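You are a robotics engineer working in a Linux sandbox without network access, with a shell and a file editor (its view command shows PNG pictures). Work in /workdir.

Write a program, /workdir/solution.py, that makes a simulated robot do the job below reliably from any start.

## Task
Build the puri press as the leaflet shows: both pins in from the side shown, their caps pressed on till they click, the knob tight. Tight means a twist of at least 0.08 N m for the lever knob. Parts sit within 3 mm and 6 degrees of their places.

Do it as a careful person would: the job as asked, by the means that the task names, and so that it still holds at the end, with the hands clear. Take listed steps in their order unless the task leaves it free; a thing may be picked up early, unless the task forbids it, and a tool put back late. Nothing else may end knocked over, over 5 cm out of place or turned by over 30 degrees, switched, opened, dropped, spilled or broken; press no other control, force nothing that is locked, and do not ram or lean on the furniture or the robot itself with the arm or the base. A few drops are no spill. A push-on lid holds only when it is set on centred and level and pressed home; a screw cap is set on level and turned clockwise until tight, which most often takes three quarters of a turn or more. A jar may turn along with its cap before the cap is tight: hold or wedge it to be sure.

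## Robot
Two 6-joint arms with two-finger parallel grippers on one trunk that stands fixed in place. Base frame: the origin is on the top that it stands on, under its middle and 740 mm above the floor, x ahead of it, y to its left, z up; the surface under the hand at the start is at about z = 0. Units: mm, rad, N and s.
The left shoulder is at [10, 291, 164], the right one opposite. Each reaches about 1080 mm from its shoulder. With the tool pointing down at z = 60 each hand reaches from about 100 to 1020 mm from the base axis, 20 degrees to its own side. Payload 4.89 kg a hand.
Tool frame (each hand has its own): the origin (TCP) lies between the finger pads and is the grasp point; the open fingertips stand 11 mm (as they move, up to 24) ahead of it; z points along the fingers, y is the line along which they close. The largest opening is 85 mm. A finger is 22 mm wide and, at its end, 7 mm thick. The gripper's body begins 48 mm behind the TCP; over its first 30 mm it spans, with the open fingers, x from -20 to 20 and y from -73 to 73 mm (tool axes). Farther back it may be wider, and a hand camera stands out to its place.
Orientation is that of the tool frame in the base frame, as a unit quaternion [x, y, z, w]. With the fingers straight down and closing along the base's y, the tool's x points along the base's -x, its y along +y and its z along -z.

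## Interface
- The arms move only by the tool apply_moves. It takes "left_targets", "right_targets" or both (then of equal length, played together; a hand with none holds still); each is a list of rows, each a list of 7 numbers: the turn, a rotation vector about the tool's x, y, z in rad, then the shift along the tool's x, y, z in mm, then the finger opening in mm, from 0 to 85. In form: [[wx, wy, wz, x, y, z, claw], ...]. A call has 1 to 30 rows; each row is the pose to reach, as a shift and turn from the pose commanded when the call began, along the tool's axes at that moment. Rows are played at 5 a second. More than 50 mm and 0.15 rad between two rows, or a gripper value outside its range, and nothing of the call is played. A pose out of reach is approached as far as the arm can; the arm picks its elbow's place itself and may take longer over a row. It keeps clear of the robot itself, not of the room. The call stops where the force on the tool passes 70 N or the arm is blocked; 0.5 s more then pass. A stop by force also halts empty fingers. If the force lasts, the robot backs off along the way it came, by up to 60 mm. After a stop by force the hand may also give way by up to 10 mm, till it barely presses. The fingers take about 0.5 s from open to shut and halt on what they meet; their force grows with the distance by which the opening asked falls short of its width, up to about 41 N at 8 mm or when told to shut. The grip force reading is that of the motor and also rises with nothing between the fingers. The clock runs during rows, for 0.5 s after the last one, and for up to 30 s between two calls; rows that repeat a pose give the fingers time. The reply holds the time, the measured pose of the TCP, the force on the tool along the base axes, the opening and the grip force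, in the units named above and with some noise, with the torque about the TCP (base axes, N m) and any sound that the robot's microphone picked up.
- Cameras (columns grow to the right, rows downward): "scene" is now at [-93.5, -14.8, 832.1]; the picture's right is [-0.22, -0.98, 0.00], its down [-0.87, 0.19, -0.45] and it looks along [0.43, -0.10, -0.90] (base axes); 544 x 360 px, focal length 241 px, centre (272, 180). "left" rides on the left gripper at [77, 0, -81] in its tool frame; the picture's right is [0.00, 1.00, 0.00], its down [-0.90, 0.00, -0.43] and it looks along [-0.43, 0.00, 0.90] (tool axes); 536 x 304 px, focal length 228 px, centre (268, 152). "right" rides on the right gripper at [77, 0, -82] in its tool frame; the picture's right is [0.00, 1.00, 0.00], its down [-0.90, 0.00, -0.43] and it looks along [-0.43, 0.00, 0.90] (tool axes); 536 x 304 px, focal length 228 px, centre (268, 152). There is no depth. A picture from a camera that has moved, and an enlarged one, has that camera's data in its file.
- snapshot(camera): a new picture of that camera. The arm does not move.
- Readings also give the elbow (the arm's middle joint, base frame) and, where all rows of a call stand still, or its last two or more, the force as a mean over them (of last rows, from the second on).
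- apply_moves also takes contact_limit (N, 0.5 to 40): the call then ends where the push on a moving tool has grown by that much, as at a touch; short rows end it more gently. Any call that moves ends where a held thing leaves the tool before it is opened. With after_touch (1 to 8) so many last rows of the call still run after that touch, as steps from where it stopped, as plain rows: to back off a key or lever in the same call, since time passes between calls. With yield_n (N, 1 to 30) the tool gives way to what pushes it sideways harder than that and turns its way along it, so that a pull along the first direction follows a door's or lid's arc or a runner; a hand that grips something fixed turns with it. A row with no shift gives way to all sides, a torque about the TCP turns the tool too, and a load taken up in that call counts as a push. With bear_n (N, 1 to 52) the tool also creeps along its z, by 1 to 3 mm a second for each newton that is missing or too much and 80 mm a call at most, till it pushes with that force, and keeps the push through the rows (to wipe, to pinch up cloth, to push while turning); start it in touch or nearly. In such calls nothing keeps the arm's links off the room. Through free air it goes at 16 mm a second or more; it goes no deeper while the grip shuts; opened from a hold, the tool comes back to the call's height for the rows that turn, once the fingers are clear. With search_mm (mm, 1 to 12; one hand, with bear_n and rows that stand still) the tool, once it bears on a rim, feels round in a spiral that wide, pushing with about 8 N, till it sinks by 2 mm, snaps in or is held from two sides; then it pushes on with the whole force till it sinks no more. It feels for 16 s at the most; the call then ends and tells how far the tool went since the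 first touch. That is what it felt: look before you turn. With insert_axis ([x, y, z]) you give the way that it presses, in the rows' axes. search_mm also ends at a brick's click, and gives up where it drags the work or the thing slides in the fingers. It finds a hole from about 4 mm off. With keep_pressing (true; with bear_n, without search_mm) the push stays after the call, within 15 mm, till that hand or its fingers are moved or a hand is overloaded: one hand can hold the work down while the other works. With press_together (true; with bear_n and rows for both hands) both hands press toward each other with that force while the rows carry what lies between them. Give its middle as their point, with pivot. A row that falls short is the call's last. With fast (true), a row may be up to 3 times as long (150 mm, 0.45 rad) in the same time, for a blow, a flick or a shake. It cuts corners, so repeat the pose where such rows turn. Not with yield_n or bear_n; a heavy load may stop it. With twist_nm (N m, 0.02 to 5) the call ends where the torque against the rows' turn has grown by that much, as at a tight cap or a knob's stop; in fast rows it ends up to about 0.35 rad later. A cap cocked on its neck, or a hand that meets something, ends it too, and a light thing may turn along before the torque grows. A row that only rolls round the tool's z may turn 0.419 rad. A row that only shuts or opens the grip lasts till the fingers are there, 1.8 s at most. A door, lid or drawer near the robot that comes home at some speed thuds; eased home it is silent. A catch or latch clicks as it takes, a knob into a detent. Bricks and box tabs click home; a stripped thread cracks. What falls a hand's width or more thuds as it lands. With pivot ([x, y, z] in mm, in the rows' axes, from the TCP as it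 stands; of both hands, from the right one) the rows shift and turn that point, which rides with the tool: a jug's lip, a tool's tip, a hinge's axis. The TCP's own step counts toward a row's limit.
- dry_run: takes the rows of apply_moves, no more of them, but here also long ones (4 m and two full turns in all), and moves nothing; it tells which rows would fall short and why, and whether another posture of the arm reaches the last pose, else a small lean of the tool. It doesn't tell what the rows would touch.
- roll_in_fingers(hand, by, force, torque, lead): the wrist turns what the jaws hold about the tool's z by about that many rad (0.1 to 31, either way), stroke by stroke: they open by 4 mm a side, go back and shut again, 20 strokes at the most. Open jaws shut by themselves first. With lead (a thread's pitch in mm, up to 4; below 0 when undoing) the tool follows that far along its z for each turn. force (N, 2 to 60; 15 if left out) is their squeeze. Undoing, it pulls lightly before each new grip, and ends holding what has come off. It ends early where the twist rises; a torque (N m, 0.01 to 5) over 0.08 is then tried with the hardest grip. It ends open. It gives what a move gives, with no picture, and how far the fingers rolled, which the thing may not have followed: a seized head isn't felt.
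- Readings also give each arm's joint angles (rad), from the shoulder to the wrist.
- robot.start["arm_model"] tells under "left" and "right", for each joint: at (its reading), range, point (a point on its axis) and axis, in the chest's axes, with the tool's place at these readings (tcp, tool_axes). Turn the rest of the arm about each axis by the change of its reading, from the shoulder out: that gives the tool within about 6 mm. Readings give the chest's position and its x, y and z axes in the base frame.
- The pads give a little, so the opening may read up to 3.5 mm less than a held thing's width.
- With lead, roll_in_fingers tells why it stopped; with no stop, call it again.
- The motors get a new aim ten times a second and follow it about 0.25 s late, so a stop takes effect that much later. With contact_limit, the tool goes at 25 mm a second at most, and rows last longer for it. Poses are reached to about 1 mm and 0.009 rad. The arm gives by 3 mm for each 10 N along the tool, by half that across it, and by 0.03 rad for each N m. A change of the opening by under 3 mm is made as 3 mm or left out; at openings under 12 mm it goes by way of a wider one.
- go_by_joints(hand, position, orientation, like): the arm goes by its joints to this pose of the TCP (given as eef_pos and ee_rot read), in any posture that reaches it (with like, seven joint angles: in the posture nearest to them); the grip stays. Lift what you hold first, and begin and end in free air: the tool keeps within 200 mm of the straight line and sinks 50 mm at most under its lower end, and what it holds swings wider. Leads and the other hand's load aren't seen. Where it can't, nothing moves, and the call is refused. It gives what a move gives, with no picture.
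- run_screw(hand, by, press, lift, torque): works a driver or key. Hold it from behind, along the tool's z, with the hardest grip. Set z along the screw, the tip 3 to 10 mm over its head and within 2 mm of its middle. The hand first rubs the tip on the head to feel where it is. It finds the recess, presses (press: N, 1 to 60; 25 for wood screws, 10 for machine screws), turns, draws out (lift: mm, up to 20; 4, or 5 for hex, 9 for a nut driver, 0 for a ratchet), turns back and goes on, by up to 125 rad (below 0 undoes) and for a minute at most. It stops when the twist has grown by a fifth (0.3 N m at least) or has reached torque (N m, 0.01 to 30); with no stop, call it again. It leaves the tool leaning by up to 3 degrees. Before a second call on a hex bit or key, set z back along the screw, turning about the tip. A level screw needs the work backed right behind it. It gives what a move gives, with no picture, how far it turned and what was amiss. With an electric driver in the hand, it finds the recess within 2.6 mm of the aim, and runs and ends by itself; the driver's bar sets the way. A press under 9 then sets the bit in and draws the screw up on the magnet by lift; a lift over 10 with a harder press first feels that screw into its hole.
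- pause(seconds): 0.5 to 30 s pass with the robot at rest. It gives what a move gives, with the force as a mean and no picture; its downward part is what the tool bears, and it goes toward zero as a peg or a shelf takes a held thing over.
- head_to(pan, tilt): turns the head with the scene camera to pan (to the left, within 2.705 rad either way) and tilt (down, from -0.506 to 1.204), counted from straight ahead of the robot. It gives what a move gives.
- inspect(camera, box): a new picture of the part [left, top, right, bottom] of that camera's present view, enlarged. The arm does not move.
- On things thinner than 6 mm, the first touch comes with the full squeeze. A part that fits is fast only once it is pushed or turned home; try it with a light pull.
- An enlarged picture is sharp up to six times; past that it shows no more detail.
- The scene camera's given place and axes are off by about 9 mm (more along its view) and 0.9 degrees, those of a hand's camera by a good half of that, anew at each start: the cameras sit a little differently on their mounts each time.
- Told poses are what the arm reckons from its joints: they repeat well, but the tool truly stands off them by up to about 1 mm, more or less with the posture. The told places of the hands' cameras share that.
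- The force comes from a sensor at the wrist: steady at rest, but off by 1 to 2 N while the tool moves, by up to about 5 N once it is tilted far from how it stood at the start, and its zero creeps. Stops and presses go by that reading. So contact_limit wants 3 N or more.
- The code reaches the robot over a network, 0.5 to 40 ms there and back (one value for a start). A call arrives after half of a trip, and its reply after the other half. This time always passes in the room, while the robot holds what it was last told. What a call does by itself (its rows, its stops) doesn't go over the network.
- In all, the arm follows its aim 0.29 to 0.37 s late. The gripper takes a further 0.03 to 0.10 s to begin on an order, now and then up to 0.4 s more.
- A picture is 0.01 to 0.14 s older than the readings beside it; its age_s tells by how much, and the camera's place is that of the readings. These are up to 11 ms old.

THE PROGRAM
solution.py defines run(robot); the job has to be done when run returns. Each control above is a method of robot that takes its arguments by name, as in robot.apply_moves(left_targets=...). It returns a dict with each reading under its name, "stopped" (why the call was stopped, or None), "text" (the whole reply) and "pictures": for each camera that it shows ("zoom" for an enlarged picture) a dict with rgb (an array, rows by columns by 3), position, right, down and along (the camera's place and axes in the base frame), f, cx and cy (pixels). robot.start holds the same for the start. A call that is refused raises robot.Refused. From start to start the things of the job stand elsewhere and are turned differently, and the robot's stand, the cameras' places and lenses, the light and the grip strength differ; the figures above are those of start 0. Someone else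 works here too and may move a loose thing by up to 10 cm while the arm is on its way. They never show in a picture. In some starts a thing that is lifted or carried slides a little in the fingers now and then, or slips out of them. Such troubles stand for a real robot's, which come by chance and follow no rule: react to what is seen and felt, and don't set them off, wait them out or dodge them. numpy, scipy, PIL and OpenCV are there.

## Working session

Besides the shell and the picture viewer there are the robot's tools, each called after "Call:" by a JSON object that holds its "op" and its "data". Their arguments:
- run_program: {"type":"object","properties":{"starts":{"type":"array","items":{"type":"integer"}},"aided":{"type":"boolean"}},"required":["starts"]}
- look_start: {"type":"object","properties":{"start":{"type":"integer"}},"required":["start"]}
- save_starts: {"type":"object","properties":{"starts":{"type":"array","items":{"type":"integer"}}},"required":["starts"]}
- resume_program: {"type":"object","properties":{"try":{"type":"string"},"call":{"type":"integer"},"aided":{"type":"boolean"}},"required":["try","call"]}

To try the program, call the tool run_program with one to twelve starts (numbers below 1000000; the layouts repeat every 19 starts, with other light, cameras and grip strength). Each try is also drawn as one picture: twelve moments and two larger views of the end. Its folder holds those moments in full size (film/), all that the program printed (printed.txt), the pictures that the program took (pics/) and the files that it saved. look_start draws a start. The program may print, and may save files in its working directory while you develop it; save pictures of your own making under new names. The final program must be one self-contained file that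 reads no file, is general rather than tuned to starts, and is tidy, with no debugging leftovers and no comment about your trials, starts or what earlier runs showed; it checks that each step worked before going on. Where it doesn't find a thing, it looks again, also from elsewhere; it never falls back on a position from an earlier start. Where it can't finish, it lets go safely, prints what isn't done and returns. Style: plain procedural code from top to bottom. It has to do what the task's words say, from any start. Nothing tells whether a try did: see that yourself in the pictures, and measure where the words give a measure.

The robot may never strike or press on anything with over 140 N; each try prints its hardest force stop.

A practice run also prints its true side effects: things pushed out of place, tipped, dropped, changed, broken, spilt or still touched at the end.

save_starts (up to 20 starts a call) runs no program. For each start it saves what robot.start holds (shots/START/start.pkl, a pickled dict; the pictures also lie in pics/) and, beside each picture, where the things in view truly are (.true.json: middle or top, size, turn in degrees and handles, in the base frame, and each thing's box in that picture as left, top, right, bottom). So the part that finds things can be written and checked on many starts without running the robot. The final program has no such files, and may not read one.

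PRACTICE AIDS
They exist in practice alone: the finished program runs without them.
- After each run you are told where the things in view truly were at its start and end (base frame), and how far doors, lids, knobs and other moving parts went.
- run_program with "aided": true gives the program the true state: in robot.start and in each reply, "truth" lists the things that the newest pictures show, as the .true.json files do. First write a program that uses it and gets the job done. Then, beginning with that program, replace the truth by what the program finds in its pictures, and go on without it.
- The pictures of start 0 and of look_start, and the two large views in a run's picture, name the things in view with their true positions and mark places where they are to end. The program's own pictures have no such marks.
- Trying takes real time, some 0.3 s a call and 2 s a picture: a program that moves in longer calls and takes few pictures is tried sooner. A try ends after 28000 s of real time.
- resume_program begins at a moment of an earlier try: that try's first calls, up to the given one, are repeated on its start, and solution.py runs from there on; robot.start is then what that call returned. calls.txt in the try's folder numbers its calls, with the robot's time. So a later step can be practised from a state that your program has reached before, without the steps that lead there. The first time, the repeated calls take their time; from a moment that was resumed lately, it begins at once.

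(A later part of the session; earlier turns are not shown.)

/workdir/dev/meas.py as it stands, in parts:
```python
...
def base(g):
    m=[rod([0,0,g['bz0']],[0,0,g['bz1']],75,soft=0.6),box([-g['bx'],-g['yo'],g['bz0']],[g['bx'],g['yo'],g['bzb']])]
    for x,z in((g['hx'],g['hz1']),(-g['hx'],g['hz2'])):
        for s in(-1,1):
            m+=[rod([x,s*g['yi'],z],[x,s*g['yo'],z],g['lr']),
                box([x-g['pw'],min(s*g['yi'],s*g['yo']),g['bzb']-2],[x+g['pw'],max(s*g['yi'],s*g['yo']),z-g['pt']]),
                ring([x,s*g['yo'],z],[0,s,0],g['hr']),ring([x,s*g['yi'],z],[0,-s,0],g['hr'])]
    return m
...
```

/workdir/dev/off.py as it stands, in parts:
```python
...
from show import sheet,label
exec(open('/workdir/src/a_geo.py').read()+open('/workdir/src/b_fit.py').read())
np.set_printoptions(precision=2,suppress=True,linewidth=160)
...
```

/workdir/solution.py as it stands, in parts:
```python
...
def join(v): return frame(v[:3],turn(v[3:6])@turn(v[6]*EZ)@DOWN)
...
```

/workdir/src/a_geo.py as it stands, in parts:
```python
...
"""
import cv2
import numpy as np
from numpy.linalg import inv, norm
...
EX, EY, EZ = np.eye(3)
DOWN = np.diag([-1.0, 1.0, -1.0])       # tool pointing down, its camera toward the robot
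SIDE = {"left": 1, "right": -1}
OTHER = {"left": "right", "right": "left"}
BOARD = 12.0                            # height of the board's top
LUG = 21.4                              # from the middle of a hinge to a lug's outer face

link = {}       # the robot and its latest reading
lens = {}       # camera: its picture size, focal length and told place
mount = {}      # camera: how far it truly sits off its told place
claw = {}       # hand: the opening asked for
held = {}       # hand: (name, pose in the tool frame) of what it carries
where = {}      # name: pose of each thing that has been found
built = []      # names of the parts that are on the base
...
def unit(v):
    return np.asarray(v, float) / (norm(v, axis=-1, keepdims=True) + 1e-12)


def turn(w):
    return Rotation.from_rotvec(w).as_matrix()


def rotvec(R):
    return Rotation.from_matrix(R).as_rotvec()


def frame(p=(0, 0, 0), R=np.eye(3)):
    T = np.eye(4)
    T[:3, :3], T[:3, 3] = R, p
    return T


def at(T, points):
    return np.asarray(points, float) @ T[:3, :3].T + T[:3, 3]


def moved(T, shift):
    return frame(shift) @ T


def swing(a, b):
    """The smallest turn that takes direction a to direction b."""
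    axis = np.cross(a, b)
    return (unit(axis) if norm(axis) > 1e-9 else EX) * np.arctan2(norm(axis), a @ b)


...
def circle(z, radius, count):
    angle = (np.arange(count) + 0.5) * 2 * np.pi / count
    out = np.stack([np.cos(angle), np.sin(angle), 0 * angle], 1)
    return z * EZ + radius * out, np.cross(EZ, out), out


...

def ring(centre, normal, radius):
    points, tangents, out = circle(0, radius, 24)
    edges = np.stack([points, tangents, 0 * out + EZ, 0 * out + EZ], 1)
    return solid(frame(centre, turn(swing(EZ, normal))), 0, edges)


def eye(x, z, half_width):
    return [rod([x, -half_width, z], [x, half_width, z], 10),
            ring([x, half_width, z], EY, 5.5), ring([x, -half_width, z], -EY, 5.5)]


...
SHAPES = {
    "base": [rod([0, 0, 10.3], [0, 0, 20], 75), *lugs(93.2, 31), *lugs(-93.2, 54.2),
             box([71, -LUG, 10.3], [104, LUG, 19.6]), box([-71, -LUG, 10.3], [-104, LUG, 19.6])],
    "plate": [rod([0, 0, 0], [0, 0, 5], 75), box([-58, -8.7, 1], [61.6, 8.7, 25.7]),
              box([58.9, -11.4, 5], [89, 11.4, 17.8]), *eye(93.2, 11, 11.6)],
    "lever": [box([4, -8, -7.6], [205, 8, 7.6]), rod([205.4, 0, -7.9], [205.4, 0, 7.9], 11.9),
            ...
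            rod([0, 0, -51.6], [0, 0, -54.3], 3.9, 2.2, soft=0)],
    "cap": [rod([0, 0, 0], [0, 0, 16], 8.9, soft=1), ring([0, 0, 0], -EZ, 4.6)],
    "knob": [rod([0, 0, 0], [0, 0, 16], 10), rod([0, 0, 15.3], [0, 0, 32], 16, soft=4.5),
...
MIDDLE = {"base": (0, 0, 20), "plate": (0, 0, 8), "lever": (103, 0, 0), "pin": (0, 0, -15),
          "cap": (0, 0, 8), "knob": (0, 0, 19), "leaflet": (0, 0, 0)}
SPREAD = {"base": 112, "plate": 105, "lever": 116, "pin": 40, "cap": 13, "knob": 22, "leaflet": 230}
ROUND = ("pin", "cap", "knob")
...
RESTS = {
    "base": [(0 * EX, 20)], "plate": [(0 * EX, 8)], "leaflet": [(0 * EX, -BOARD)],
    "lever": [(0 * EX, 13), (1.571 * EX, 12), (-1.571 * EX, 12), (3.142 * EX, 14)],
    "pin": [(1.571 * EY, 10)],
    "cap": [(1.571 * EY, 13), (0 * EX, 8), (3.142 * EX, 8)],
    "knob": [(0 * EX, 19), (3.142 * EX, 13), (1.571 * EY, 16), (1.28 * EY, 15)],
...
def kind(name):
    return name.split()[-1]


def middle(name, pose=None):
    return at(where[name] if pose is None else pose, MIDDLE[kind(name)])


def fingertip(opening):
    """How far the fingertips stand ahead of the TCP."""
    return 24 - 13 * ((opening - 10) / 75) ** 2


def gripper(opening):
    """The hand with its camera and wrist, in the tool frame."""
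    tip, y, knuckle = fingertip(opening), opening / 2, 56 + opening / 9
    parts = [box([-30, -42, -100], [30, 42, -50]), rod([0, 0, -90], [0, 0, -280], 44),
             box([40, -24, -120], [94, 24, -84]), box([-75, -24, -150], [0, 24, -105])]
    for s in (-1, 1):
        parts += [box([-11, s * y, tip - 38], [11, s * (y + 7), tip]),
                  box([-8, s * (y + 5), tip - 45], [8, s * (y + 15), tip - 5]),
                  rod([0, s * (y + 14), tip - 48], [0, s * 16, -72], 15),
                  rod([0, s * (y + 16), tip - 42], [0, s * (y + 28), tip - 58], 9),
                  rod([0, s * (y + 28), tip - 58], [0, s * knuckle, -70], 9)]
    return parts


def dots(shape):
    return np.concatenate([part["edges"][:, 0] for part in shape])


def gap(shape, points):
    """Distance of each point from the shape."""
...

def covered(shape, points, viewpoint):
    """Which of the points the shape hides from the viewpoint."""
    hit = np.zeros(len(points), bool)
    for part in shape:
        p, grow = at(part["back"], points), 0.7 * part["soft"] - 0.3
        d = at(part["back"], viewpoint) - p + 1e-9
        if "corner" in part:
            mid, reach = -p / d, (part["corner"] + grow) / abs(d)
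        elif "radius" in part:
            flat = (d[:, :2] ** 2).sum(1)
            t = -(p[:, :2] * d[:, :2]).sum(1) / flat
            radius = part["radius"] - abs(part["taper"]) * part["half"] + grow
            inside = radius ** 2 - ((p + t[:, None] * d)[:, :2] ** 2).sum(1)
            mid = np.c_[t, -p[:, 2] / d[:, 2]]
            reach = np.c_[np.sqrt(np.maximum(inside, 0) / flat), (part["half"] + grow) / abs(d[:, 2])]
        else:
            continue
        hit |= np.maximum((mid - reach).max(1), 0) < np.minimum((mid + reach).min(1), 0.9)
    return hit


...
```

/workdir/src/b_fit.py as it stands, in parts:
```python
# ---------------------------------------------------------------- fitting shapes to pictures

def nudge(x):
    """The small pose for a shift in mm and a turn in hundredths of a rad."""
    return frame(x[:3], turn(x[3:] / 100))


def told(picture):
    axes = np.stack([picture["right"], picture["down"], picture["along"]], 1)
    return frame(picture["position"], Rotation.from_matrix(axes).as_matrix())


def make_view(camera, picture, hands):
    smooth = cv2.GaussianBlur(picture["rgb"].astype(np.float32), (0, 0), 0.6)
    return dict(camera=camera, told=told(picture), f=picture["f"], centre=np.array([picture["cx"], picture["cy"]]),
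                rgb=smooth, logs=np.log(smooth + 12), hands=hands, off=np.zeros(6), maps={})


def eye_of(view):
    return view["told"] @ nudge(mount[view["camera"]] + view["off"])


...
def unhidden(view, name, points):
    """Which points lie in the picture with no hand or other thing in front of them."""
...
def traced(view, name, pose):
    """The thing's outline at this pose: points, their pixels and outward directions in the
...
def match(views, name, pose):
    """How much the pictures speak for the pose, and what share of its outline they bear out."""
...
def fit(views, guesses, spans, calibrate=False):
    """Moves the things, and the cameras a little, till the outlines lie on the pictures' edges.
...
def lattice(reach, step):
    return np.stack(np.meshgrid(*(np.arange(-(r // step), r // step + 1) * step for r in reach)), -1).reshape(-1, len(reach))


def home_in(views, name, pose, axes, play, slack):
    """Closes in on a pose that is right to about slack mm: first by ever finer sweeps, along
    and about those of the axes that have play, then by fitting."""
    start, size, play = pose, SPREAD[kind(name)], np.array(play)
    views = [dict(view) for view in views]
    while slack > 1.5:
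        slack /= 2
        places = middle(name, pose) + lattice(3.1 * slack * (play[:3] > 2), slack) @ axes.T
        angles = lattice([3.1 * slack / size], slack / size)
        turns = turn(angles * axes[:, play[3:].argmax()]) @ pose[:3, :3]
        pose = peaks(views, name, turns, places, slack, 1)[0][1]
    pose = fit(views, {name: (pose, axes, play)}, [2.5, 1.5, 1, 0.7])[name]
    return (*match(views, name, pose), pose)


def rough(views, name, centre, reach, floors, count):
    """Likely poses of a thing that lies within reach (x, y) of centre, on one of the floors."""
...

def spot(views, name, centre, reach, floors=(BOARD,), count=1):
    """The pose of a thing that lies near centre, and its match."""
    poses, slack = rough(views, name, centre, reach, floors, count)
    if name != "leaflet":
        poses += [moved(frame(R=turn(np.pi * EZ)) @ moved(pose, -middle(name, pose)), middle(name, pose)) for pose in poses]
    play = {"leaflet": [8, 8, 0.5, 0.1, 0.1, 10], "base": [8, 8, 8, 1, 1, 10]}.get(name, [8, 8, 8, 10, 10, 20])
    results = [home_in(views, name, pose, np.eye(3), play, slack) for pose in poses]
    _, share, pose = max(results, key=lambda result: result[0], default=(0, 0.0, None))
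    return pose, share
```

```bash
cd /workdir; python - <<'E'
p='src/a_geo.py'; s=open(p).read()
s=s.replace('''def ring(centre, normal, radius):
    points, tangents, out = circle(0, radius, 24)
    edges = np.stack([points, tangents, 0 * out + EZ, 0 * out + EZ], 1)
''','''def ring(centre, normal, radius, seam=False):
    points, tangents, out = circle(0, radius, 32)
    face = out if seam else 0 * out + EZ
    edges = np.stack([points, tangents, face, face], 1)
''')
s=s.replace('''ring([0, 0, 0], -EZ, 4.6)],''','''ring([0, 0, 0], -EZ, 4.6), ring([0, 0, 10.2], EZ, 8.9, seam=True)],''')
s=s.replace('''import cv2
import numpy''','''from functools import lru_cache

import cv2
import numpy''')
s=s.replace('''def gripper(opening):''','''@lru_cache(maxsize=None)
def gripper(opening):''')
s=s.replace('''held = {}       # hand: (name, pose in the tool frame) of what it carries''','''held = {}       # name: the hand that carries it, its grip, and its pose in the tool frame''')
s=s.replace('''def covered(shape''','''def apart(one, pose, other, other_pose):
    """The least distance between two shapes."""
    T = inv(pose) @ other_pose
    return min(gap(one, at(T, dots(other))).min(), gap(other, at(inv(T), dots(one))).min())


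def covered(shape''')
open(p,'w').write(s)
p='src/b_fit.py'; s=open(p).read()
s=s.replace("start, size, play = pose, SPREAD[kind(name)], np.array(play)","size, play = SPREAD[kind(name)], np.array(play)")
open(p,'w').write(s)
E
cat > src/c_move.py <<'E'
# ---------------------------------------------------------------- moving

class Setback(Exception):
    """A step didn't go as it should."""


def tool(hand):
    reading = link["reading"]
    return frame(reading[hand + "_eef_pos"], Rotation.from_quat(reading[hand + "_ee_rot"]).as_matrix())


def opening(hand):
    return link["reading"][hand + "_opening"]


def force(hand):
    return np.array(link["reading"][hand + "_contact_force"])


def hand_shape(hand):
    return gripper(round(opening(hand))), tool(hand)


def take_note(reply):
    """Keeps the reading after a move and follows what is carried. Tells why the move stopped."""
    link["reading"] = reply
    link["heard"] += str(reply.get("heard", ""))
    for name, load in list(held.items()):
        where[name] = tool(load["hand"]) @ load["pose"]
        if opening(load["hand"]) < 3 or "left the tool" in (reply["stopped"] or ""):
            del held[name]
            raise Setback(f"the {name} slipped out of the fingers")
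    return reply["stopped"]


def easy_yaw(hand, T):
    """The yaw of the tool at which the wrist is in the middle of its range."""
    reach = at(T, -142 * EZ) - link["robot"].start["arm_model"][hand]["point"][0]
    return np.arctan2(reach[1], reach[0]) + SIDE[hand] * np.arcsin(min(133 / norm(reach[:2]), 1))


def unfold(hand, T):
    """A tool pose as place, lean and yaw, with the yaw inside the wrist's range."""
    lean, easy = swing(-EZ, T[:3, 2]), easy_yaw(hand, T)
    yaw = rotvec(turn(-lean) @ T[:3, :3] @ DOWN)[2]
    return np.r_[T[:3, 3], lean, easy + (yaw - easy + np.pi) % (2 * np.pi) - np.pi]


def steps(hand, goals, stride=45.0, twist=0.135):
    """Poses that lead the tool from where it is through the goals."""
    poses, here = [], unfold(hand, tool(hand))
    for goal in goals:
        way = unfold(hand, goal) - here
        count = int(max(norm(way[:3]) / stride, (norm(way[3:6]) + abs(way[6])) / twist)) + 1
        poses += [frame(v[:3], turn(v[3:6]) @ turn(v[6] * EZ) @ DOWN)
                  for v in np.linspace(here, here + way, count + 1)[1:]]
        here = here + way
    return poses


def rows(hand, start, poses):
    return [[*rotvec(T[:3, :3]).tolist(), *T[:3, 3].tolist(), float(claw[hand])] for T in inv(start) @ np.array(poses)]


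def play(plans, **options):
    """Takes the hands through their poses. Tells why that stopped early, if it did."""
    starts = {hand: tool(hand) for hand in plans}
    for first in range(0, max(map(len, plans.values())), 22):
        targets = {}
        for hand, poses in plans.items():
            part = poses[first:first + 22]
            targets[hand + "_targets"], starts[hand] = rows(hand, starts[hand], part), part[-1]
        stopped = take_note(link["robot"].apply_moves(**targets, **options))
        if stopped:
            return stopped
    return None


def move(hand, *goals, stride=45.0):
    if play({hand: steps(hand, goals, stride) + [goals[-1]]}) or norm((tool(hand) - goals[-1])[:3, 3]) > 6:
        raise Setback(f"the {hand} hand didn't get where it was sent")


def feel(hand, goal, limit, stride=2.0):
    """Moves toward the goal till the push has grown by limit N. Tells how far it stayed short."""
    start = tool(hand)
    play({hand: steps(hand, [goal], stride)}, contact_limit=limit)
    return (goal - tool(hand))[:3, 3] @ unit((goal - start)[:3, 3])


def shift(hand, by, stride=15.0):
    play({hand: steps(hand, [moved(tool(hand), by)], stride)})


def set_fingers(hand, width):
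    if claw[hand] != width:
        claw[hand] = width
        play({hand: [tool(hand)] * 3})


def reaches(hand, goals):
    for stride, twist in ((120, 0.4), (500, 1.0)):
        poses = steps(hand, goals, stride, twist)
        if len(poses) <= 30:
            break
    try:
        reply = link["robot"].dry_run(**{hand + "_targets": rows(hand, tool(hand), poses)})
    except link["robot"].Refused:
        return False
    return not any("fall short" in key for key in reply)


def room(shape, T, skip=()):
    """The least distance of the shape at this pose from the things that lie about."""
    least = 60.0
    for name, pose in where.items():
        if name not in skip and name not in held:
            if name == "leaflet" or gap(shape, at(inv(T), [middle(name)]))[0] < SPREAD[kind(name)] + least:
                least = min(least, apart(shape, T, SHAPES[kind(name)], pose))
    return least


def clearance(hand, T):
    """The least distance of the hand and its load from the board, the things and the other hand."""
    bodies = [(hand_shape(hand)[0], T)]
    bodies += [(SHAPES[kind(name)], T @ load["pose"]) for name, load in held.items() if load["hand"] == hand]
    others = [hand_shape(OTHER[hand])] if norm((T - tool(OTHER[hand]))[:3, 3]) < 450 else []
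    return min(min([room(shape, pose), at(pose, dots(shape))[:, 2].min() - BOARD]
                   + [apart(shape, pose, *other) for other in others]) for shape, pose in bodies)


def hub(hand, T, height=200):
    """A place in front of the robot where the hand can turn freely."""
    return frame([320, 190 * SIDE[hand], height], T[:3, :3])


def route(hand, goal):
    """Waypoints to the goal that keep clear of everything, or None."""
    start = tool(hand)
    ends = [(T[:3, 3], clearance(hand, T)) for T in (start, goal)]
    choices = [[]]
    for height in (170, 260, 360):
        up, over = (moved(T, max(height - T[2, 3], 0) * EZ) for T in (start, goal))
        turning = [hub(hand, start, height), hub(hand, goal, height)]
        choices += [[up], [over], [up, over], turning, [up, *turning, over]]
    for via in choices:
        if all(clearance(hand, T) > min([25] + [free - 1.5 + 0.1 * norm(T[:3, 3] - end) for end, free in ends])
               for T in steps(hand, via + [goal], 30, 0.2)) and reaches(hand, via + [goal]):
            return via + [goal]
    return None


def travel(hand, goal):
    if norm(tool(hand) - goal) > 3:
        way = route(hand, goal)
        if not way:
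            raise Setback(f"the {hand} hand has no clear way")
        move(hand, *way)


def go_home(*hands):
    for hand in hands:
        travel(hand, frame([340, 480 * SIDE[hand], 300], DOWN))


E
cat > src/d_find.py <<'E'
# ---------------------------------------------------------------- looking and finding

def camera_at(camera, T=None):
    """Where a hand's camera is when its tool has this pose."""
    if camera in SIDE:
        return (tool(camera) if T is None else T) @ lens[camera]["place"] @ nudge(mount[camera])
    return lens[camera]["place"] @ nudge(mount[camera])


def look(camera, point, radius):
    """A picture enlarged to show about that radius round the point."""
    centre, f, q = lens[camera]["centre"], lens[camera]["f"], at(inv(camera_at(camera)), point)
    half = centre / np.clip(centre[1] * norm(q) / (f * radius), 1, 6)
    aim = np.clip(q[:2] / max(q[2], 1) * f + centre, half, 2 * centre - half)
    reply = link["robot"].inspect(camera=camera, box=np.r_[aim - half, aim + half].tolist())
    return make_view(camera, reply["pictures"]["zoom"], [hand_shape(hand) for hand in SIDE])


def lookout(hand, point, bearing, slant, distance, name=None):
    """Brings the hand's camera to look at the point from about that distance, along that
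    bearing and that slant from straight down, with little of the named thing hidden."""
    target = at(where[name], dots(SHAPES[kind(name)])) if name in where else np.array([point])
    target = target[np.argsort(norm(target - point, axis=1))[:160:4]]
    screens = [hand_shape(OTHER[hand])] + [(SHAPES[kind(n)], T) for n, T in where.items() if n != name]
    place, options = lens[hand]["place"], []
    for veer in np.arange(-8, 9) * 0.35:
        for steeper, off, farther in ((0, -0.1, 0), (0, 0.3, 0), (0, 0.3, 70), (0.3, -0.1, 0), (-0.2, -0.25, 70)):
            R = turn((bearing + veer) * EZ) @ turn((0.445 + off + steeper - slant) * EY) @ DOWN
            ray = R @ place[:3, :3] @ [0, np.sin(off), np.cos(off)]
            viewpoint = point - (distance + farther) * ray
            hidden = np.any([covered(shape, at(inv(T), target), at(inv(T), viewpoint)) for shape, T in screens], 0)
            cost = abs(veer) + abs(steeper) + 0.5 * abs(off) + farther / 400 + 3 * hidden.mean()
            options.append((cost, frame(viewpoint - R @ place[:3, 3], R)))
    for _, T in sorted(options, key=lambda option: option[0]):
        if T[2, 3] > 100 and clearance(hand, T) > 30 and reaches(hand, [T]):
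            way = route(hand, T)
            if way:
                return move(hand, *way)
    raise Setback(f"the {hand} camera has nowhere to look from")


def place_base(pose):
    """Takes the base, with all that is built on it, to be at this pose."""
    change = pose @ inv(where["base"])
    for name in ["base"] + built:
        where[name] = change @ where[name]


def find_leaflet(view, base):
    pose, share = spot([view], "leaflet", base[:3, 3] + 190 * EX, (150, 280), count=2)
    if share < SEEN:
        raise Setback("the leaflet isn't to be seen")
    where["leaflet"] = pose


def calibrate(attempt):
    """Finds the base and the leaflet, and works out from several views of the base how the
    cameras sit on their mounts."""
    where.clear()
    mount.update({camera: np.zeros(6) for camera in mount})
    take_note(link["robot"].head_to(pan=0.15 * np.sin(2.0 * attempt), tilt=1.1))
    picture = link["robot"].snapshot(camera="scene")["pictures"]["scene"]
    lens["scene"]["place"] = told(picture)
    wide = make_view("scene", picture, [hand_shape(hand) for hand in SIDE])
    views = [look("scene", np.array([350, 0, 20]), 280)]
    guess, _ = spot(views, "base", np.array([330, 0, 20]), (220, 330), count=2 + attempt)
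    find_leaflet(wide, guess)
    point = middle("base", guess)
    for hand, side in SIDE.items():
        for bearing, slant, distance, radius in ((0, 0.3, 250, 130), (-1.57, 0.8, 230, 100), (1.57, 0.35, 220, 100)):
            lookout(hand, point, side * bearing + 0.2 * attempt, slant, distance)
            views.append(look(hand, point, radius))
        go_home(hand)
    alone = [spot([view], "base", point, (45, 45))[0] for view in views]
    guess = frame([*np.mean(alone, 0)[:2, 3], BOARD], turn(rotvec(alone[1][:3, :3]) * EZ))
    for view, pose in zip(views, alone):
        off = inv(view["told"]) @ guess @ inv(pose) @ eye_of(view)
        view["off"] = np.r_[off[:3, 3], 100 * rotvec(off[:3, :3])]
    play = [10, 10, 1, 0.1, 0.1, 5]
    where.update(fit(views, {"base": (guess, np.eye(3), play)}, [1.5, 1, 1, 0.6, 0.6, 0.5], calibrate=True))
    if min(match([view], "base", where["base"])[1] for view in views) < SEEN:
        raise Setback("the views of the base don't agree")
    find_leaflet(wide, where["base"])


def overview(veer=0.0):
    """Wide pictures of the work place from both hands and from the head."""
    centre, views = middle("base"), []
    for hand, side in SIDE.items():
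        lookout(hand, centre + 170 * side * EY, -side * veer, 0.1 + 0.4 * min(veer, 1), 400)
        views.append(look(hand, centre + 170 * side * EY, 400))
        go_home(hand)
    return views + [look("scene", centre + 40 * EX, 260)]


def take_stock():
    """Finds where all loose parts roughly lie."""
    loose = [name for name in STEPS if name not in built and name not in held]
    for name in loose:
        where.pop(name, None)
    views = overview()
    for name in loose:
        pose, share = spot(views, name, middle("base") + 40 * EX, WORK_PLACE, (BOARD, 0), count=2)
        if share > 0.7 * SEEN:
            where[name] = pose


def identify(views, name, point, reach):
    """Whether the pictures show the thing where it should be, or else within reach of the point."""
    results = []
    if name in where:
        floors = [middle(name)[2] - RESTS[kind(name)][0][1]] if middle(name)[2] > 40 else []
        results += [home_in(views, name, pose, np.eye(3), LOOSE, 5) for pose in either_way(name, where[name])]
    else:
        floors = [PLATE_TOP] if norm((point - middle("base"))[:2]) < 120 else []
    if max([share for _, share, _ in results], default=0) < SURE:
        pose, _ = spot(views, name, point, (reach, reach), [BOARD, 0] + floors)
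        results += [(*match(views, name, pose), pose)] if pose is not None else []
    _, share, pose = max(results, key=lambda result: result[0], default=(0, 0, None))
    if share > SEEN:
        where[name] = pose
    return share > SEEN


def nearer_hand(point):
    return "left" if point[1] > middle("base")[1] else "right"


def study(name, point):
    """Looks closely for the thing from two sides. Gives the pictures if it is there."""
    hand, radius, views = nearer_hand(point), SPREAD[kind(name)] + 20, []
    go_home(OTHER[hand])
    for bearing in (SIDE[hand] * 1.3, -SIDE[hand] * 0.8):
        lookout(hand, point, bearing, 0.55, 200 + radius / 2, name)
        views.append(look(hand, point, radius))
    return views if identify(views, name, point, 25) else None


def locate(name):
    """Finds a loose part exactly, and searches for it if it isn't where it was."""
    views = name in where and study(name, middle(name))
    for veer in (0.0, 1.0, 2.2):
        if not views:
            where.pop(name, None)
            floors = (BOARD, 0, PLATE_TOP)
            guesses, _ = rough(overview(veer), name, middle("base") + 40 * EX, WORK_PLACE, floors, 2)
            for guess in guesses[:3]:
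                views = views or study(name, middle(name, guess))
    if not views:
        raise Setback(f"the {name} isn't to be found")
    return views


def find_base():
    """Searches for the base after it has been moved."""
    for veer in (0.0, 1.0):
        pose, share = spot(overview(veer), "base", middle("base"), (130, 130), count=2)
        if share > 0.7 * SEEN:
            return place_base(pose)
    raise Setback("the base isn't to be found")


E
python - <<'E'
p='/workdir/src/b_fit.py'; s=open(p).read()
old=s[s.index('def spot('):]
new='''def either_way(name, pose):
    """The pose, and the same turned end for end."""
    about = frame(middle(name, pose))
    return [pose] if name == "leaflet" else [pose, about @ frame(R=turn(np.pi * EZ)) @ inv(about) @ pose]


def spot(views, name, centre, reach, floors=(BOARD,), count=1):
    """The pose of a thing that lies near centre, and its match."""
    guesses, slack = rough(views, name, centre, reach, floors, count)
    play = {"leaflet": [8, 8, 0.5, 0.1, 0.1, 10], "base": [8, 8, 8, 1, 1, 10]}.get(name, LOOSE)
    results = [home_in(views, name, pose, np.eye(3), play, slack)
               for guess in guesses for pose in either_way(name, guess)]
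    _, share, pose = max(results, key=lambda result: result[0], default=(0, 0.0, None))
    return pose, share


'''
s=s.replace(old,new)
s=s.replace('''# ---------------------------------------------------------------- fitting shapes to pictures
''','''# ---------------------------------------------------------------- fitting shapes to pictures

SEEN, SURE = 0.42, 0.6          # shares of an outline that have to show in the pictures
LOOSE = [8, 8, 8, 10, 10, 20]   # play of a loose part, in mm and hundredths of a rad

''')
open(p,'w').write(s)
p='/workdir/src/a_geo.py'; s=open(p).read()
s=s.replace('''LUG = 21.4 ''','''PLATE_TOP = 36.0                        # and of the plate's top on the base
WORK_PLACE = (230, 420)                 # how far from the base parts are searched for
LUG = 21.4 ''')
open(p,'w').write(s)
E
cat > src/e_job.py <<'E'
# ---------------------------------------------------------------- picking up and putting down

# name: what it goes onto, its pose there, and how far before that it is lined up
STEPS = {
    "plate": ("base", frame([0, 0, 20]), 26),
    "far pin": ("base", frame([93.2, LUG, 31], turn(-np.pi / 2 * EX)), 59),
    "far cap": ("base", frame([93.2, -LUG, 31], turn(np.pi / 2 * EX)), 16),
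    "lever": ("base", frame([-93.2, 0, 54.2]), 26),
    "near pin": ("base", frame([-93.2, LUG, 54.2], turn(-np.pi / 2 * EX)), 59),
    "near cap": ("base", frame([-93.2, -LUG, 54.2], turn(np.pi / 2 * EX)), 16),
    "knob": ("lever", frame([205.4, 0, 8]), 17),
}
# Ways to hold a part: the point between the pads, the roll about the part's x that puts the
# pads on it, its width there, and how far the fingertips reach past the point.
HOLDS = {
    "plate": [((15, 0, 17), 0, 18, 8)],
    "lever": [((x, 0, 0), 0, 16, 5) for x in (100, 70, 130, 160)],
    "pin": [((0, 0, 13), 0, 16, 5)],
    "cap": [((0, 0, 13), 0, 18, 5), ((0, 0, 8), np.pi / 2, 16, 4)],
    "knob": [((0, 0, 17), 0, 31, 8)],
}
PIN_SHORT = 5       # a pin is let go this far out; it is pushed home together with its cap


def goal(name):
    return where[STEPS[name][0]] @ STEPS[name][1]


def miss(name):
    """How far the part is from its place: across its way in, along it, and in angle."""
    T = inv(goal(name)) @ where[name]
    if kind(name) in ROUND:
        return norm(T[:2, 3]), T[2, 3], norm(swing(EZ, T[:3, 2]))
    return norm(T[:2, 3]), T[2, 3], norm(rotvec(T[:3, :3]))


def started(name):
    """Whether a pin is in its hole, a cap on its pin, or the knob on its stud."""
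    across, along, angle = miss(name)
    return kind(name) in ROUND and across < 3.5 and angle < 0.25 and -4 < along < STEPS[name][2] - 5.5


def grips(name):
    """The grips on a part, each with its pose in the tool frame and whether it suits the building."""
    what = kind(name)
    for rank, (point, roll, width, depth) in enumerate(HOLDS[what]):
        if what not in ROUND:
            turns = [(pitch, flip) for pitch in (14, 15, 16, 17, 18) for flip in (0, np.pi)]
        else:
            turns = [(pitch, 0) for pitch in ([0] if roll else range(-15, 17))]
        for pitch, flip in turns:
            R = turn(pitch * np.pi / 16 * EY) @ turn(flip * EZ) @ turn(roll * EX)
            suits = {"knob": pitch == 16, "cap": abs(pitch) in (8, 9), "pin": 6 <= abs(pitch) <= 9}.get(what, True)
            yield dict(pose=frame((fingertip(width) - depth) * EZ, R) @ frame(-np.array(point)), width=width,
                       suits=suits and not roll, cost=0.1 * rank + 0.15 * (pitch < 0 or flip > 0))


def stances(name, pose, grip):
    """The tool poses that hold the part at this pose with this grip, the most upright first."""
    spins, back = [0.0], inv(grip["pose"])
    if kind(name) in ROUND:
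        spins = np.arctan2(-pose[2, 1], -pose[2, 0]) - np.arctan2(back[1, 2], back[0, 2]) + np.arange(20) * np.pi / 10
    poses = [pose @ frame(R=turn(spin * EZ)) @ back for spin in spins]
    return sorted((T for T in poses if T[2, 2] < -0.45 and abs(T[2, 1]) < 0.4), key=lambda T: T[2, 2])


def strain(hand, T):
    return 1 + T[2, 2] + 0.5 * abs(T[2, 1]) + 0.02 * abs(unfold(hand, T)[6] - easy_yaw(hand, T))


def above(T):
    """Where the tool comes from to take or leave a thing at this pose."""
    return moved(T, 10 * EZ - 40 * T[:3, 2])


def workable(hand, name, grip, T, floor, also=()):
    """Whether the hand has the room and the reach to hold the part with the tool at this pose."""
    shapes = [gripper(grip["width"] + more) for more in (0, 12)]
    return (at(T, dots(shapes[0]))[:, 2].min() > floor + 1
            and all(room(shape, pose, [name]) > 0.8 for shape in shapes for pose in (T, (T + above(T)) / 2))
            and reaches(hand, [hub(hand, T), above(T), T, moved(T, 10 * EZ), *also]))


def pick_options(hand, name):
    options = [(grip["cost"] + strain(hand, T), grip, T) for grip in grips(name) for T in stances(name, where[name], grip)]
    return sorted(options, key=lambda option: option[0])


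def floor_under(name):
    return min(at(where[name], dots(SHAPES[kind(name)]))[:, 2].min() - 1, BOARD)


def build_stance(hand, name, grip):
    """The tool pose in which the hand puts the part on with this grip, or None."""
    place = goal(name) @ frame(PIN_SHORT * EZ * (kind(name) == "pin"))
    for T in sorted(stances(name, place, grip), key=lambda T: strain(hand, T))[:8]:
        if workable(hand, name, grip, T, BOARD, [moved(T, STEPS[name][2] * place[:3, 2])]):
            return T
    return None


def rest_stance(hand, name, grip, rests):
    """The tool pose in which the hand lays the part on a free spot in one of these ways, or None."""
    spots = link["free spot"] + np.c_[lattice((45, 45), 22.5), np.zeros(25)]
    crowd = [gap(SHAPES[kind(n)], at(inv(T), spots)) for n, T in where.items() if n != name]
    free = spots[np.argmax(np.minimum(np.min(crowd, 0), 70) - 0.1 * norm(spots - link["free spot"], axis=1))]
    options = []
    for rank, (lie, _) in enumerate(rests):
        for yaw in np.arange(4) * np.pi / 2:
            R = turn(yaw * EZ) @ turn(lie)
            pose = frame(free - R @ MIDDLE[kind(name)], R)
            pose[2, 3] += free[2] + 0.7 - at(pose, dots(SHAPES[kind(name)]))[:, 2].min()
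            askew = 1 - R[:, 2] @ goal(name)[:3, 2]
            options += [(rank + 0.2 * askew + strain(hand, T), T) for T in stances(name, pose, grip)]
    options.sort(key=lambda option: option[0])
    return next((T for _, T in options[:8] if workable(hand, name, grip, T, free[2])), None)


def plan_pick(name):
    """The hand, grip and tool pose to pick the part up with, and where to lay it down again
    if it can't be built in with any grip that it offers now."""
    nearer, floor = nearer_hand(middle(name)), floor_under(name)
    builder = {"pin": "left", "cap": "right"}.get(kind(name), nearer)
    go_home(OTHER[builder])
    for _, grip, T in pick_options(builder, name):
        if grip["suits"] and workable(builder, name, grip, T, floor):
            if started(name) or build_stance(builder, name, grip) is not None:
                return builder, grip, T, None
    rests = RESTS[kind(name)]
    now = np.argmin([norm(turn(lie)[2] - where[name][2, :3]) if kind(name) not in ROUND
                     else abs(turn(lie)[2, 2] - where[name][2, 2]) for lie, _ in rests])
    for hand in (nearer, OTHER[nearer]):
        go_home(OTHER[hand])
        for _, grip, T in pick_options(hand, name):
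            if workable(hand, name, grip, T, floor):
                rest = rest_stance(hand, name, grip, rests[:max(now, 1)])
                if rest is not None:
                    return hand, grip, T, rest
    raise Setback(f"no hand can get at the {name}")


def pick_up(hand, name, grip, T, views):
    """Takes a last look from close above, grips the part and lifts it."""
    planned, in_place = where[name], started(name)
    set_fingers(hand, grip["width"] + 14)
    travel(hand, above(T))
    view = look(hand, middle(name), SPREAD[kind(name)] + 12)
    if not identify(views + [view], name, middle(name), 10) or match([view], name, where[name])[1] < 0.7 * SEEN:
        raise Setback(f"the {name} isn't where it was")
    options = stances(name, where[name], grip)
    new = min(options, key=lambda option: norm(option[:3, :3] - T[:3, :3]), default=None)
    if new is None or norm((new - T)[:3, :3]) > 0.4 or norm(middle(name) - middle(name, planned)) > 8:
        raise Setback(f"the {name} lies otherwise than it seemed")
    T = with_spin(name, where[name], grip["pose"], T)
    move(hand, above(T), moved(T, -28 * T[:3, 2]))
    short = feel(hand, T, 6, 3)
    if short > 4:
        shift(hand, above(T)[:3, 3] - T[:3, 3])
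        raise Setback(f"the fingers met something on their way to the {name}")
    if short > 0.8:
        shift(hand, -1.5 * T[:3, 2])
    set_fingers(hand, 0)
    if not -4.5 < opening(hand) - grip["width"] < 2.5:
        let_go(hand, grip["width"])
        raise Setback(f"the fingers didn't close on the {name}")
    pose = grip["pose"].copy()
    pose[:3, 3] += (inv(tool(hand)) @ T)[:3, 3] * [1, 0, 1]
    held[name] = dict(hand=hand, grip=grip, pose=pose)
    where[name] = tool(hand) @ pose
    if not in_place:
        move(hand, moved(tool(hand), 10 * EZ), above(tool(hand)), stride=12)


def with_spin(name, pose, in_hand, like):
    """The tool pose that has the part at this pose; for a round part, the one most like the given one."""
    if kind(name) in ROUND:
        R = pose[:3, :3].T @ like[:3, :3] @ in_hand[:3, :3]
        pose = pose @ frame(R=turn(np.arctan2(R[1, 0] - R[0, 1], R[0, 0] + R[1, 1]) * EZ))
    return pose @ inv(in_hand)


def let_go(hand, width):
    for name in [name for name, load in held.items() if load["hand"] == hand]:
        del held[name]
    set_fingers(hand, width + 12)
    move(hand, above(tool(hand)), stride=15)


def lower(hand, T, beyond):
    """Lowers the load till it touches, and takes the push off it. Tells how far above T that was."""
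    weight = force(hand)[2]
    feel(hand, moved(T, -beyond * EZ), 3.5, 1.5)
    height = (tool(hand) - T)[2, 3]
    shift(hand, np.clip(0.3 * (force(hand)[2] - weight - 3), 0, 4) * EZ)
    return height


def put_down(name, T):
    hand, width = held[name]["hand"], held[name]["grip"]["width"]
    travel(hand, above(T))
    move(hand, moved(T, 10 * EZ), stride=15)
    lower(hand, T, 15)
    let_go(hand, width)


def fetch(name):
    """Gets the part into a hand with a grip that suits the building."""
    for _ in range(4):
        views = locate(name)
        hand, grip, T, rest = plan_pick(name)
        pick_up(hand, name, grip, T, views)
        if rest is None:
            return
        put_down(name, rest)
    raise Setback(f"the {name} won't lie right")


# ---------------------------------------------------------------- building

def mate(name):
    """The built part that this one has to meet, apart from the base."""
    return {"far cap": "far pin", "near cap": "near pin", "knob": "lever"}.get(name)


def joint(name):
    """The point at which the part meets the base."""
    return at(goal(name), [93.2, 0, 11] if name == "plate" else [0, 0, 0])


def measure(name, point, radius):
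    """Fits the base, the part and its mate to a picture from each hand."""
    views = [look(hand, point, radius) for hand in SIDE]
    guesses = {"base": (where["base"], np.eye(3), [3, 3, 1, 0.2, 0.2, 2])}
    for other in ("base", mate(name)):
        if other:
            play = [4, 4, 1, 0.2, 0.2, 4] if other == "base" else [3, 3, 1, 1, 1, 4]
            _, share, pose = home_in(views, other, where[other], np.eye(3), play, 4)
            if other == "base" and share < 0.6 * SEEN:
                raise Setback("the base isn't where it was")
            place_base(pose) if other == "base" else where.update({other: pose})
            guesses[other] = (pose, np.eye(3), play)
    axes, play = np.eye(3), [3, 3, 3, 3, 3, 5]
    if name in held:
        axes, play = tool(held[name]["hand"])[:3, :3], [4, 0.3, 4, 0.5, 10, 0.5]
    _, share, pose = max((home_in(views, name, where[name], axes, play, slack) for slack in (1, 6)),
                         key=lambda result: result[0])
    if share < 0.7 * SEEN:
        raise Setback(f"the {name} can't be made out")
    guesses[name] = (pose, axes, play)
    poses = fit(views, guesses, [1, 0.7, 0.5])
    place_base(poses["base"])
    where.update(poses)
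    if name in held:
        held[name]["pose"] = inv(tool(held[name]["hand"])) @ where[name]


def aim(name):
    """The tool pose that puts the held part on its place, as the things stand now."""
    place = goal(name)
    if kind(name) == "cap":
        tip = at(inv(place) @ where[mate(name)], -53 * EZ)
        place = place @ frame(np.clip(tip, -2, 2) * [1, 1, 0])
    return with_spin(name, place, held[name]["pose"], tool(held[name]["hand"]))


def watch(hand, name, attempt):
    """Brings the free hand to where its camera sees the part go on."""
    rearward = 0.7 if joint(name)[0] > middle("base")[0] else -0.7
    bearing = -SIDE[hand] * (np.pi / 2 - rearward * np.cos(attempt * 2.0))
    lookout(hand, joint(name), bearing, 0.85, 290, name)


def line_up(name, attempt):
    """Brings the held part in front of its place and corrects till both cameras see it in line."""
    hand, lead = held[name]["hand"], STEPS[name][2]
    T = build_stance(hand, name, held[name]["grip"])
    if T is None:
        raise Setback(f"the {name} can't be brought to its place")
    go_home(OTHER[hand])
    travel(hand, moved(T, 50 * EZ))
    watch(OTHER[hand], name, attempt)
    measure(name, joint(name) + 25 * EZ, 110 if kind(name) not in ROUND else 65)
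    for _ in range(5):
        T = moved(aim(name), lead * goal(name)[:3, 2])
        move(hand, moved(T, max(tool(hand)[2, 3] - T[2, 3], 0) * EZ), T, stride=20)
        measure(name, joint(name) + lead / 2 * goal(name)[:3, 2], 70 if kind(name) not in ROUND else 42)
        off = (moved(aim(name), lead * goal(name)[:3, 2]) - tool(hand))[:3]
        if norm(np.cross(off[:, 3], goal(name)[:3, 2])) < 0.6 and norm(off[:, :3]) < 0.025:
            return
    if norm(off[:, 3]) > 1.5:
        raise Setback(f"the {name} won't line up")


def withdraw(name):
    hand = held[name]["hand"]
    shift(hand, (STEPS[name][2] - miss(name)[1]) * goal(name)[:3, 2], 8)
    raise Setback(f"the {name} caught on its way in")


def lay_on(name):
    hand = held[name]["hand"]
    if lower(hand, aim(name), 3) > 2.5:
        withdraw(name)
    let_go(hand, held[name]["grip"]["width"])


def push_pin(name):
    hand = held[name]["hand"]
    if feel(hand, moved(aim(name), PIN_SHORT * goal(name)[:3, 2]), 6) > 3:
        withdraw(name)
    let_go(hand, held[name]["grip"]["width"])


def brace(hand, point):
    """Brings the shut fingertips against the point on the hinge's line, from the hand's own side."""
    axes, side = where["base"][:3, :3], SIDE[hand]
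    set_fingers(hand, 0)
    for lean in (0, 0.3, -0.3, 0.55):
        for tilt in (0.4, 0.55, 0.3, 0.15):
            for facing in (1, -1):
                R = axes @ turn(lean * EY) @ turn(-side * tilt * EX) @ turn(-facing * side * np.pi / 2 * EZ) @ DOWN
                T = frame(point - R @ [-11 * facing, 0, fingertip(0) - 2], R)
                before, beyond = (moved(T, side * d * axes[:, 1]) for d in (8, -PIN_SHORT - 5))
                high = moved(before, 40 * EZ)
                if (clearance(hand, before) > 2 and apart(gripper(0), beyond, *hand_shape(OTHER[hand])) > 14
                        and reaches(hand, [high, before, beyond]) and route(hand, high)):
                    travel(hand, high)
                    move(hand, before, stride=15)
                    return feel(hand, beyond, 3.5, 1.2)
    raise Setback(f"the {hand} hand can't get behind the hinge")


def squeeze():
    """Closes both hands in along the hinge till the cap clicks, and eases off again."""
    axis, link["heard"], done = where["base"][:3, 1], "", 0.0
    before = force("left")
    while "snap" not in link["heard"] and done < 12 and (force("left") - before) @ axis < 30:
        play({hand: [moved(tool(hand), -1.2 * side * axis)] * 2 for hand, side in SIDE.items()})
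        done += 1.2
    push = np.clip((force("left") - before) @ axis, 0, 40)
    play({hand: [moved(tool(hand), 0.15 * push * side * axis)] * 2 for hand, side in SIDE.items()})
    return "snap" in link["heard"]


def press_cap(name):
    """The left fingertips back the pin's head while the right hand presses the cap on."""
    axis, width = where["base"][:3, 1], held[name]["grip"]["width"]
    try:
        brace("left", at(where[mate(name)], 16 * EZ))
        if feel("right", aim(name), 4, 1.2) > 8.5:
            withdraw(name)
        clicked = squeeze()
        let_go("right", width)
        if not clicked:
            brace("right", at(goal(name), 20 * EZ))
            clicked = squeeze()
            shift("right", 40 * EZ - 6 * axis)
    finally:
        if norm(tool("left")[:3, 3] - joint(name)) < 130:
            move("left", moved(tool("left"), 6 * axis), moved(tool("left"), 8 * axis + 45 * EZ), stride=15)
    if not clicked:
        raise Setback(f"the {name} didn't click")


def screw_knob(name):
    hand = held[name]["hand"]
    if lower(hand, aim(name), 0) > 10.3:
        withdraw(name)
    del held[name]
    for _ in range(6):
        stopped = take_note(link["robot"].roll_in_fingers(hand=hand, by=15, force=15, torque=0.15, lead=1.25))
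        claw[hand] = round(opening(hand))
        if stopped:
            break
    where[name] = goal(name)
    let_go(hand, 34)
    if "torque asked for" not in (stopped or ""):
        raise Setback("the knob didn't come tight")


def check(name, attempt):
    """Looks whether the part sits on its place."""
    hand = max(SIDE, key=lambda hand: norm(tool(hand)[:3, 3] - joint(name)) * (kind(name) != "cap") + SIDE[hand])
    if kind(name) == "cap":
        watch(hand, name, attempt)
    measure(name, joint(name), 90 if kind(name) not in ROUND else 50)
    across, along, angle = miss(name)
    if across > 2.5 or angle > 0.09 or abs(along) > (PIN_SHORT + 5 if kind(name) == "pin" else 2.5):
        raise Setback(f"the {name} doesn't sit right")


def build(name):
    """Puts one part on; after a setback it looks round and tries again."""
    put_on = {"pin": push_pin, "cap": press_cap, "knob": screw_knob}.get(kind(name), lay_on)
    for attempt in range(6):
        try:
            if name not in held:
                fetch(name)
            if not started(name):
                line_up(name, attempt)
            put_on(name)
            check(name, attempt)
            built.append(name)
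            return
        except Setback as setback:
            print(f"Setback: {setback}.")
            if "base" in str(setback):
                find_base()
    raise Setback(f"the {name} can't be put on")


def run(robot):
    link.update(robot=robot, reading=robot.start, heard="")
    for camera, picture in robot.start["pictures"].items():
        place = inv(tool(camera)) @ told(picture) if camera in SIDE else told(picture)
        lens[camera] = dict(place=place, f=picture["f"], centre=np.array([picture["cx"], picture["cy"]]))
        mount[camera] = np.zeros(6)
    claw.update(left=85, right=85)
    try:
        for hand, side in SIDE.items():
            high = frame([*tool(hand)[:2, 3], max(tool(hand)[2, 3], 370)], tool(hand)[:3, :3])
            move(hand, high, frame([340, 480 * side, 370], DOWN))
        go_home(*SIDE)
        calibrate(0)
        take_stock()
        link["free spot"] = middle("plate") * [1, 1, 0] + BOARD * EZ
        for name in STEPS:
            build(name)
        print("The press is built.")
    except Setback as setback:
        print(f"Stopped: {setback}. Not done: {', '.join(name for name in STEPS if name not in built)}.")
    go_home(*SIDE)
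E
cat > src/z_dev.py <<'E'


# ================================================================ development wrappers
import time as _time, pickle as _pickle
np.set_printoptions(precision=2, suppress=True, linewidth=200)
_D = dict(n=0, t0=_time.time(), truth={}, depth=0, dry=0, keep=[])
def _log(*a):
    with open('log.txt', 'a') as f:
        print(f"{link.get('reading',{}).get('clock',0):6.1f} {_time.time()-_D['t0']:5.0f}", '  '*_D['depth'], *a, file=f)
def _ps(n, T):
    return 'None' if T is None else f"{middle(n,T).round(1)} z{T[:3,2].round(2)} yaw{np.degrees(np.arctan2(T[1,0],T[0,0])):.1f}"
def _draw(views, poses, txt):
    ims = []
    for view in views[-3:]:
        im = np.ascontiguousarray(view['raw']).copy()
        for n, T in poses.items():
            if T is None: continue
            P, uv, ac, rim = traced(view, n, T); fr = unhidden(view, n, at(T, P))
            for p, k in zip(uv[fr], rim[fr]): cv2.circle(im, (int(p[0]*16-8), int(p[1]*16-8)), 9, (0,255,0) if k else (255,0,255), -1, cv2.LINE_AA, 4)
        cv2.putText(im, f"{_D['n']} {view['camera']} {txt}", (3, 12), 0, 0.42, (255,255,0), 1, cv2.LINE_AA)
        ims.append(cv2.resize(im, (536, 304)))
    cv2.imwrite(f"d{_D['n']:03d}.jpg", np.hstack(ims)[:, :, ::-1], [1, 88]); _D['n'] += 1
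    return f"d{_D['n']-1:03d}"
def _wrap(name, before=None, after=None):
    f = globals()[name]
    def g(*a, **k):
        if before: _log(name, before(*a, **k)); _D['depth'] += 1
        try: r = f(*a, **k)
        except Setback as e:
            _log('!!', name, e); raise
        finally:
            if before: _D['depth'] -= 1
        if after:
            t = after(r, *a, **k)
            if t is not None: _log('<' + name, t)
        return r
    globals()[name] = g
def _mv(r, camera, picture, hands):
    r['raw'] = picture['rgb']; _D['keep'].append(r)
def _note(r, reply):
    odd = [f"{k}: {str(v)[:150]}" for k, v in reply.items() if 'reach' in k or k == 'heard']
    if r or odd: return f"{str(r)[:60]} {odd} FL{force('left')} FR{force('right')}"
def _meas(r, name, point, radius):
    V = _D['keep'][-2:]; ns = [n for n in ('base', mate(name), name) if n]
    T = inv(goal(name)) @ where[name]
    s = f"{name} rel {T[:3,3]} rot {rotvec(T[:3,:3]) if kind(name) not in ROUND else T[:3,2]} base {where['base'][:3,3]} {np.degrees(rotvec(where['base'][:3,:3])[2]):.2f} sh {np.array([[match([v],n,where[n])[1] for v in V] for n in ns]).ravel()} off {np.abs([v['off'][:3] for v in V]).max():.2f}"
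    if name in held:
        D = held[name]['pose'] @ inv(held[name]['grip']['pose']); s += f" inhand {(held[name]['pose']-held[name]['grip']['pose'])[:3,3]} {rotvec(D[:3,:3])[1]:.3f}"
    return s + ' ' + _draw(V, {n: where[n] for n in ns}, 'measure ' + name)
def _ident(r, views, name, point, reach):
    return f"{name} {r} {_ps(name, where.get(name))} sh {np.array([match([v],name,where[name])[1] for v in views]) if name in where else ''} " + _draw(views, {name: where.get(name)}, 'identify ' + name)
def _stock(r):
    V = _D['keep'][-3:]
    return _draw(V, where, 'stock') + ''.join(f"\n        {n} {_ps(n,T)} {match(V,n,T)[1]:.2f}" for n, T in where.items())
def _dry(r, *a): _D['dry'] += 1
def _tp(T): return None if T is None else f"{T[:3,3].round()} z{T[:3,2].round(2)} x{T[:3,0].round(2)}"
def _dump(tag):
    _pickle.dump(dict(views=[{k: v for k, v in w.items() if k not in ('maps', 'rgb', 'logs')} for w in _D['keep'][-3:]], where=where, mount=mount, held=held, built=built), open(f"s{_D['n']:03d}_{tag}.pkl", 'wb'))
def _pre_measure(name, point, radius): return name
_wrap('make_view', after=_mv); _wrap('take_note', after=_note); _wrap('measure', after=_meas); _wrap('identify', after=_ident)
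_wrap('take_stock', after=_stock); _wrap('reaches', after=_dry)
_wrap('calibrate', before=lambda a: a, after=lambda r, a: f"{_ps('base', where['base'])} L{mount['left']} R{mount['right']} sh {np.array([match([v],'base',where['base'])[1] for v in _D['keep'][-7:]])}")
_wrap('build', before=lambda n: n.upper())
_wrap('lookout', after=lambda r, h, *a: f"{h} {_tp(tool(h))} dry {_D['dry']}")
_wrap('plan_pick', after=lambda r, n: f"{r[0]} {_tp(r[2])} rest {_tp(r[3])} dry {_D['dry']}")
_wrap('pick_up', after=lambda r, h, *a: f"opening {opening(h)} grip {link['reading'][h+'_grasp_force']}")
_wrap('feel', after=lambda r, h, *a: f"{h} short {r:.1f} F{force(h)}")
_wrap('lower', after=lambda r, h, *a: f"{h} height {r:.1f} F{force(h)}")
_wrap('brace', after=lambda r, h, *a: f"{h} {_tp(tool(h))} dry {_D['dry']}")
_wrap('squeeze', after=lambda r: f"{r} FL{force('left')} FR{force('right')}")
_wrap('put_down', before=lambda n, T: n); _wrap('line_up', before=lambda n, a: n); _wrap('check', before=lambda n, a: n)
_wrap('overview', before=lambda *a: a)
_run = run
def run(robot):
    try: _run(robot)
    except Exception:
        import traceback; _log(traceback.format_exc()); raise
    _log('end')
E
cat > build.sh <<'E'
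#!/bin/bash
cd /workdir
if [ "$1" = final ]; then cat src/[a-e]_*.py > solution.py; else cat src/[a-e]_*.py src/z_dev.py > solution.py; fi
python -c "import solution" && python -m pyflakes solution.py 2>/dev/null; rm -rf __pycache__; wc -l solution.py
E
chmod +x build.sh; ./build.sh
```

```text
1346 solution.py
```

Call:
{"op": "run_program", "data": {"starts": [31], "aided": true}}

```text
start 31: the program did not end by itself; ended at 753 s after 1171 calls; force stops 0; side effects: wj pin cap is still touched; picture: runs/013_start31/film.png
truly, at the start (base frame, mm): press plate middle [369.0, 245.0, 25.0], turned -90.0 degrees; press lever middle [343.0, -105.0, 33.0], turned -90.0 degrees; hinge pin middle [237.0, 293.0, 26.0], turned -85.0 degrees; hinge pin middle [237.0, 189.0, 26.0], turned -85.0 degrees; lever knob middle [407.0, -232.0, 28.0], turned 98.0 degrees; pin cap middle [249.0, -183.0, 28.0], turned 0.0 degrees; pin cap middle [309.0, -183.0, 28.0], turned 0.0 degrees; puri press leaflet middle [606.0, 90.0, 133.0], turned -91.0 degrees; red chutney pot middle [528.0, 521.0, 26.0], turned -90.0 degrees; egg pakoda middle [444.0, 521.0, 25.0], turned -60.0 degrees; egg pakoda middle [368.0, 521.0, 25.0], turned 160.0 degrees; platter middle [450.0, 560.0, 6.0], turned -90.0 degrees; green chutney pot middle [528.0, 599.0, 26.0], turned -90.0 degrees; egg pakoda middle [444.0, 599.0, 25.0], turned -130.0 degrees; press base middle [332.0, 50.0, 45.0], turned -90.0 degrees; small bamboo board middle [340.0, 50.0, 13.0], turned -90.0 degrees
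truly, at the end (base frame, mm): press plate middle [346.0, 48.0, 45.0], turned -91.0 degrees; press lever middle [343.0, 47.0, 71.0], turned -92.0 degrees; hinge pin middle [239.0, 58.0, 65.0], turned -4.0 degrees; pin cap middle [236.0, 6.0, 68.0], turned -3.0 degrees; press base middle [332.0, 49.0, 45.0], turned -91.0 degrees; small bamboo board middle [340.0, 50.0, 13.0], turned -90.0 degrees; puri press leaflet middle [606.0, 90.0, 133.0], turned -91.0 degrees; egg pakoda middle [368.0, 521.0, 25.0], turned 160.0 degrees; egg pakoda middle [444.0, 521.0, 25.0], turned -60.0 degrees; red chutney pot middle [528.0, 521.0, 26.0], turned -90.0 degrees
Setback: the base isn't where it was.
Setback: the far pin won't line up.
Setback: the far cap lies otherwise than it seemed.
Setback: the base isn't where it was.
Setback: the right hand didn't get where it was sent.
Setback: the base isn't where it was.
Setback: the near cap isn't where it was.
Setback: the fingers didn't close on the near cap.
Setback: the left hand can't get behind the hinge.
```

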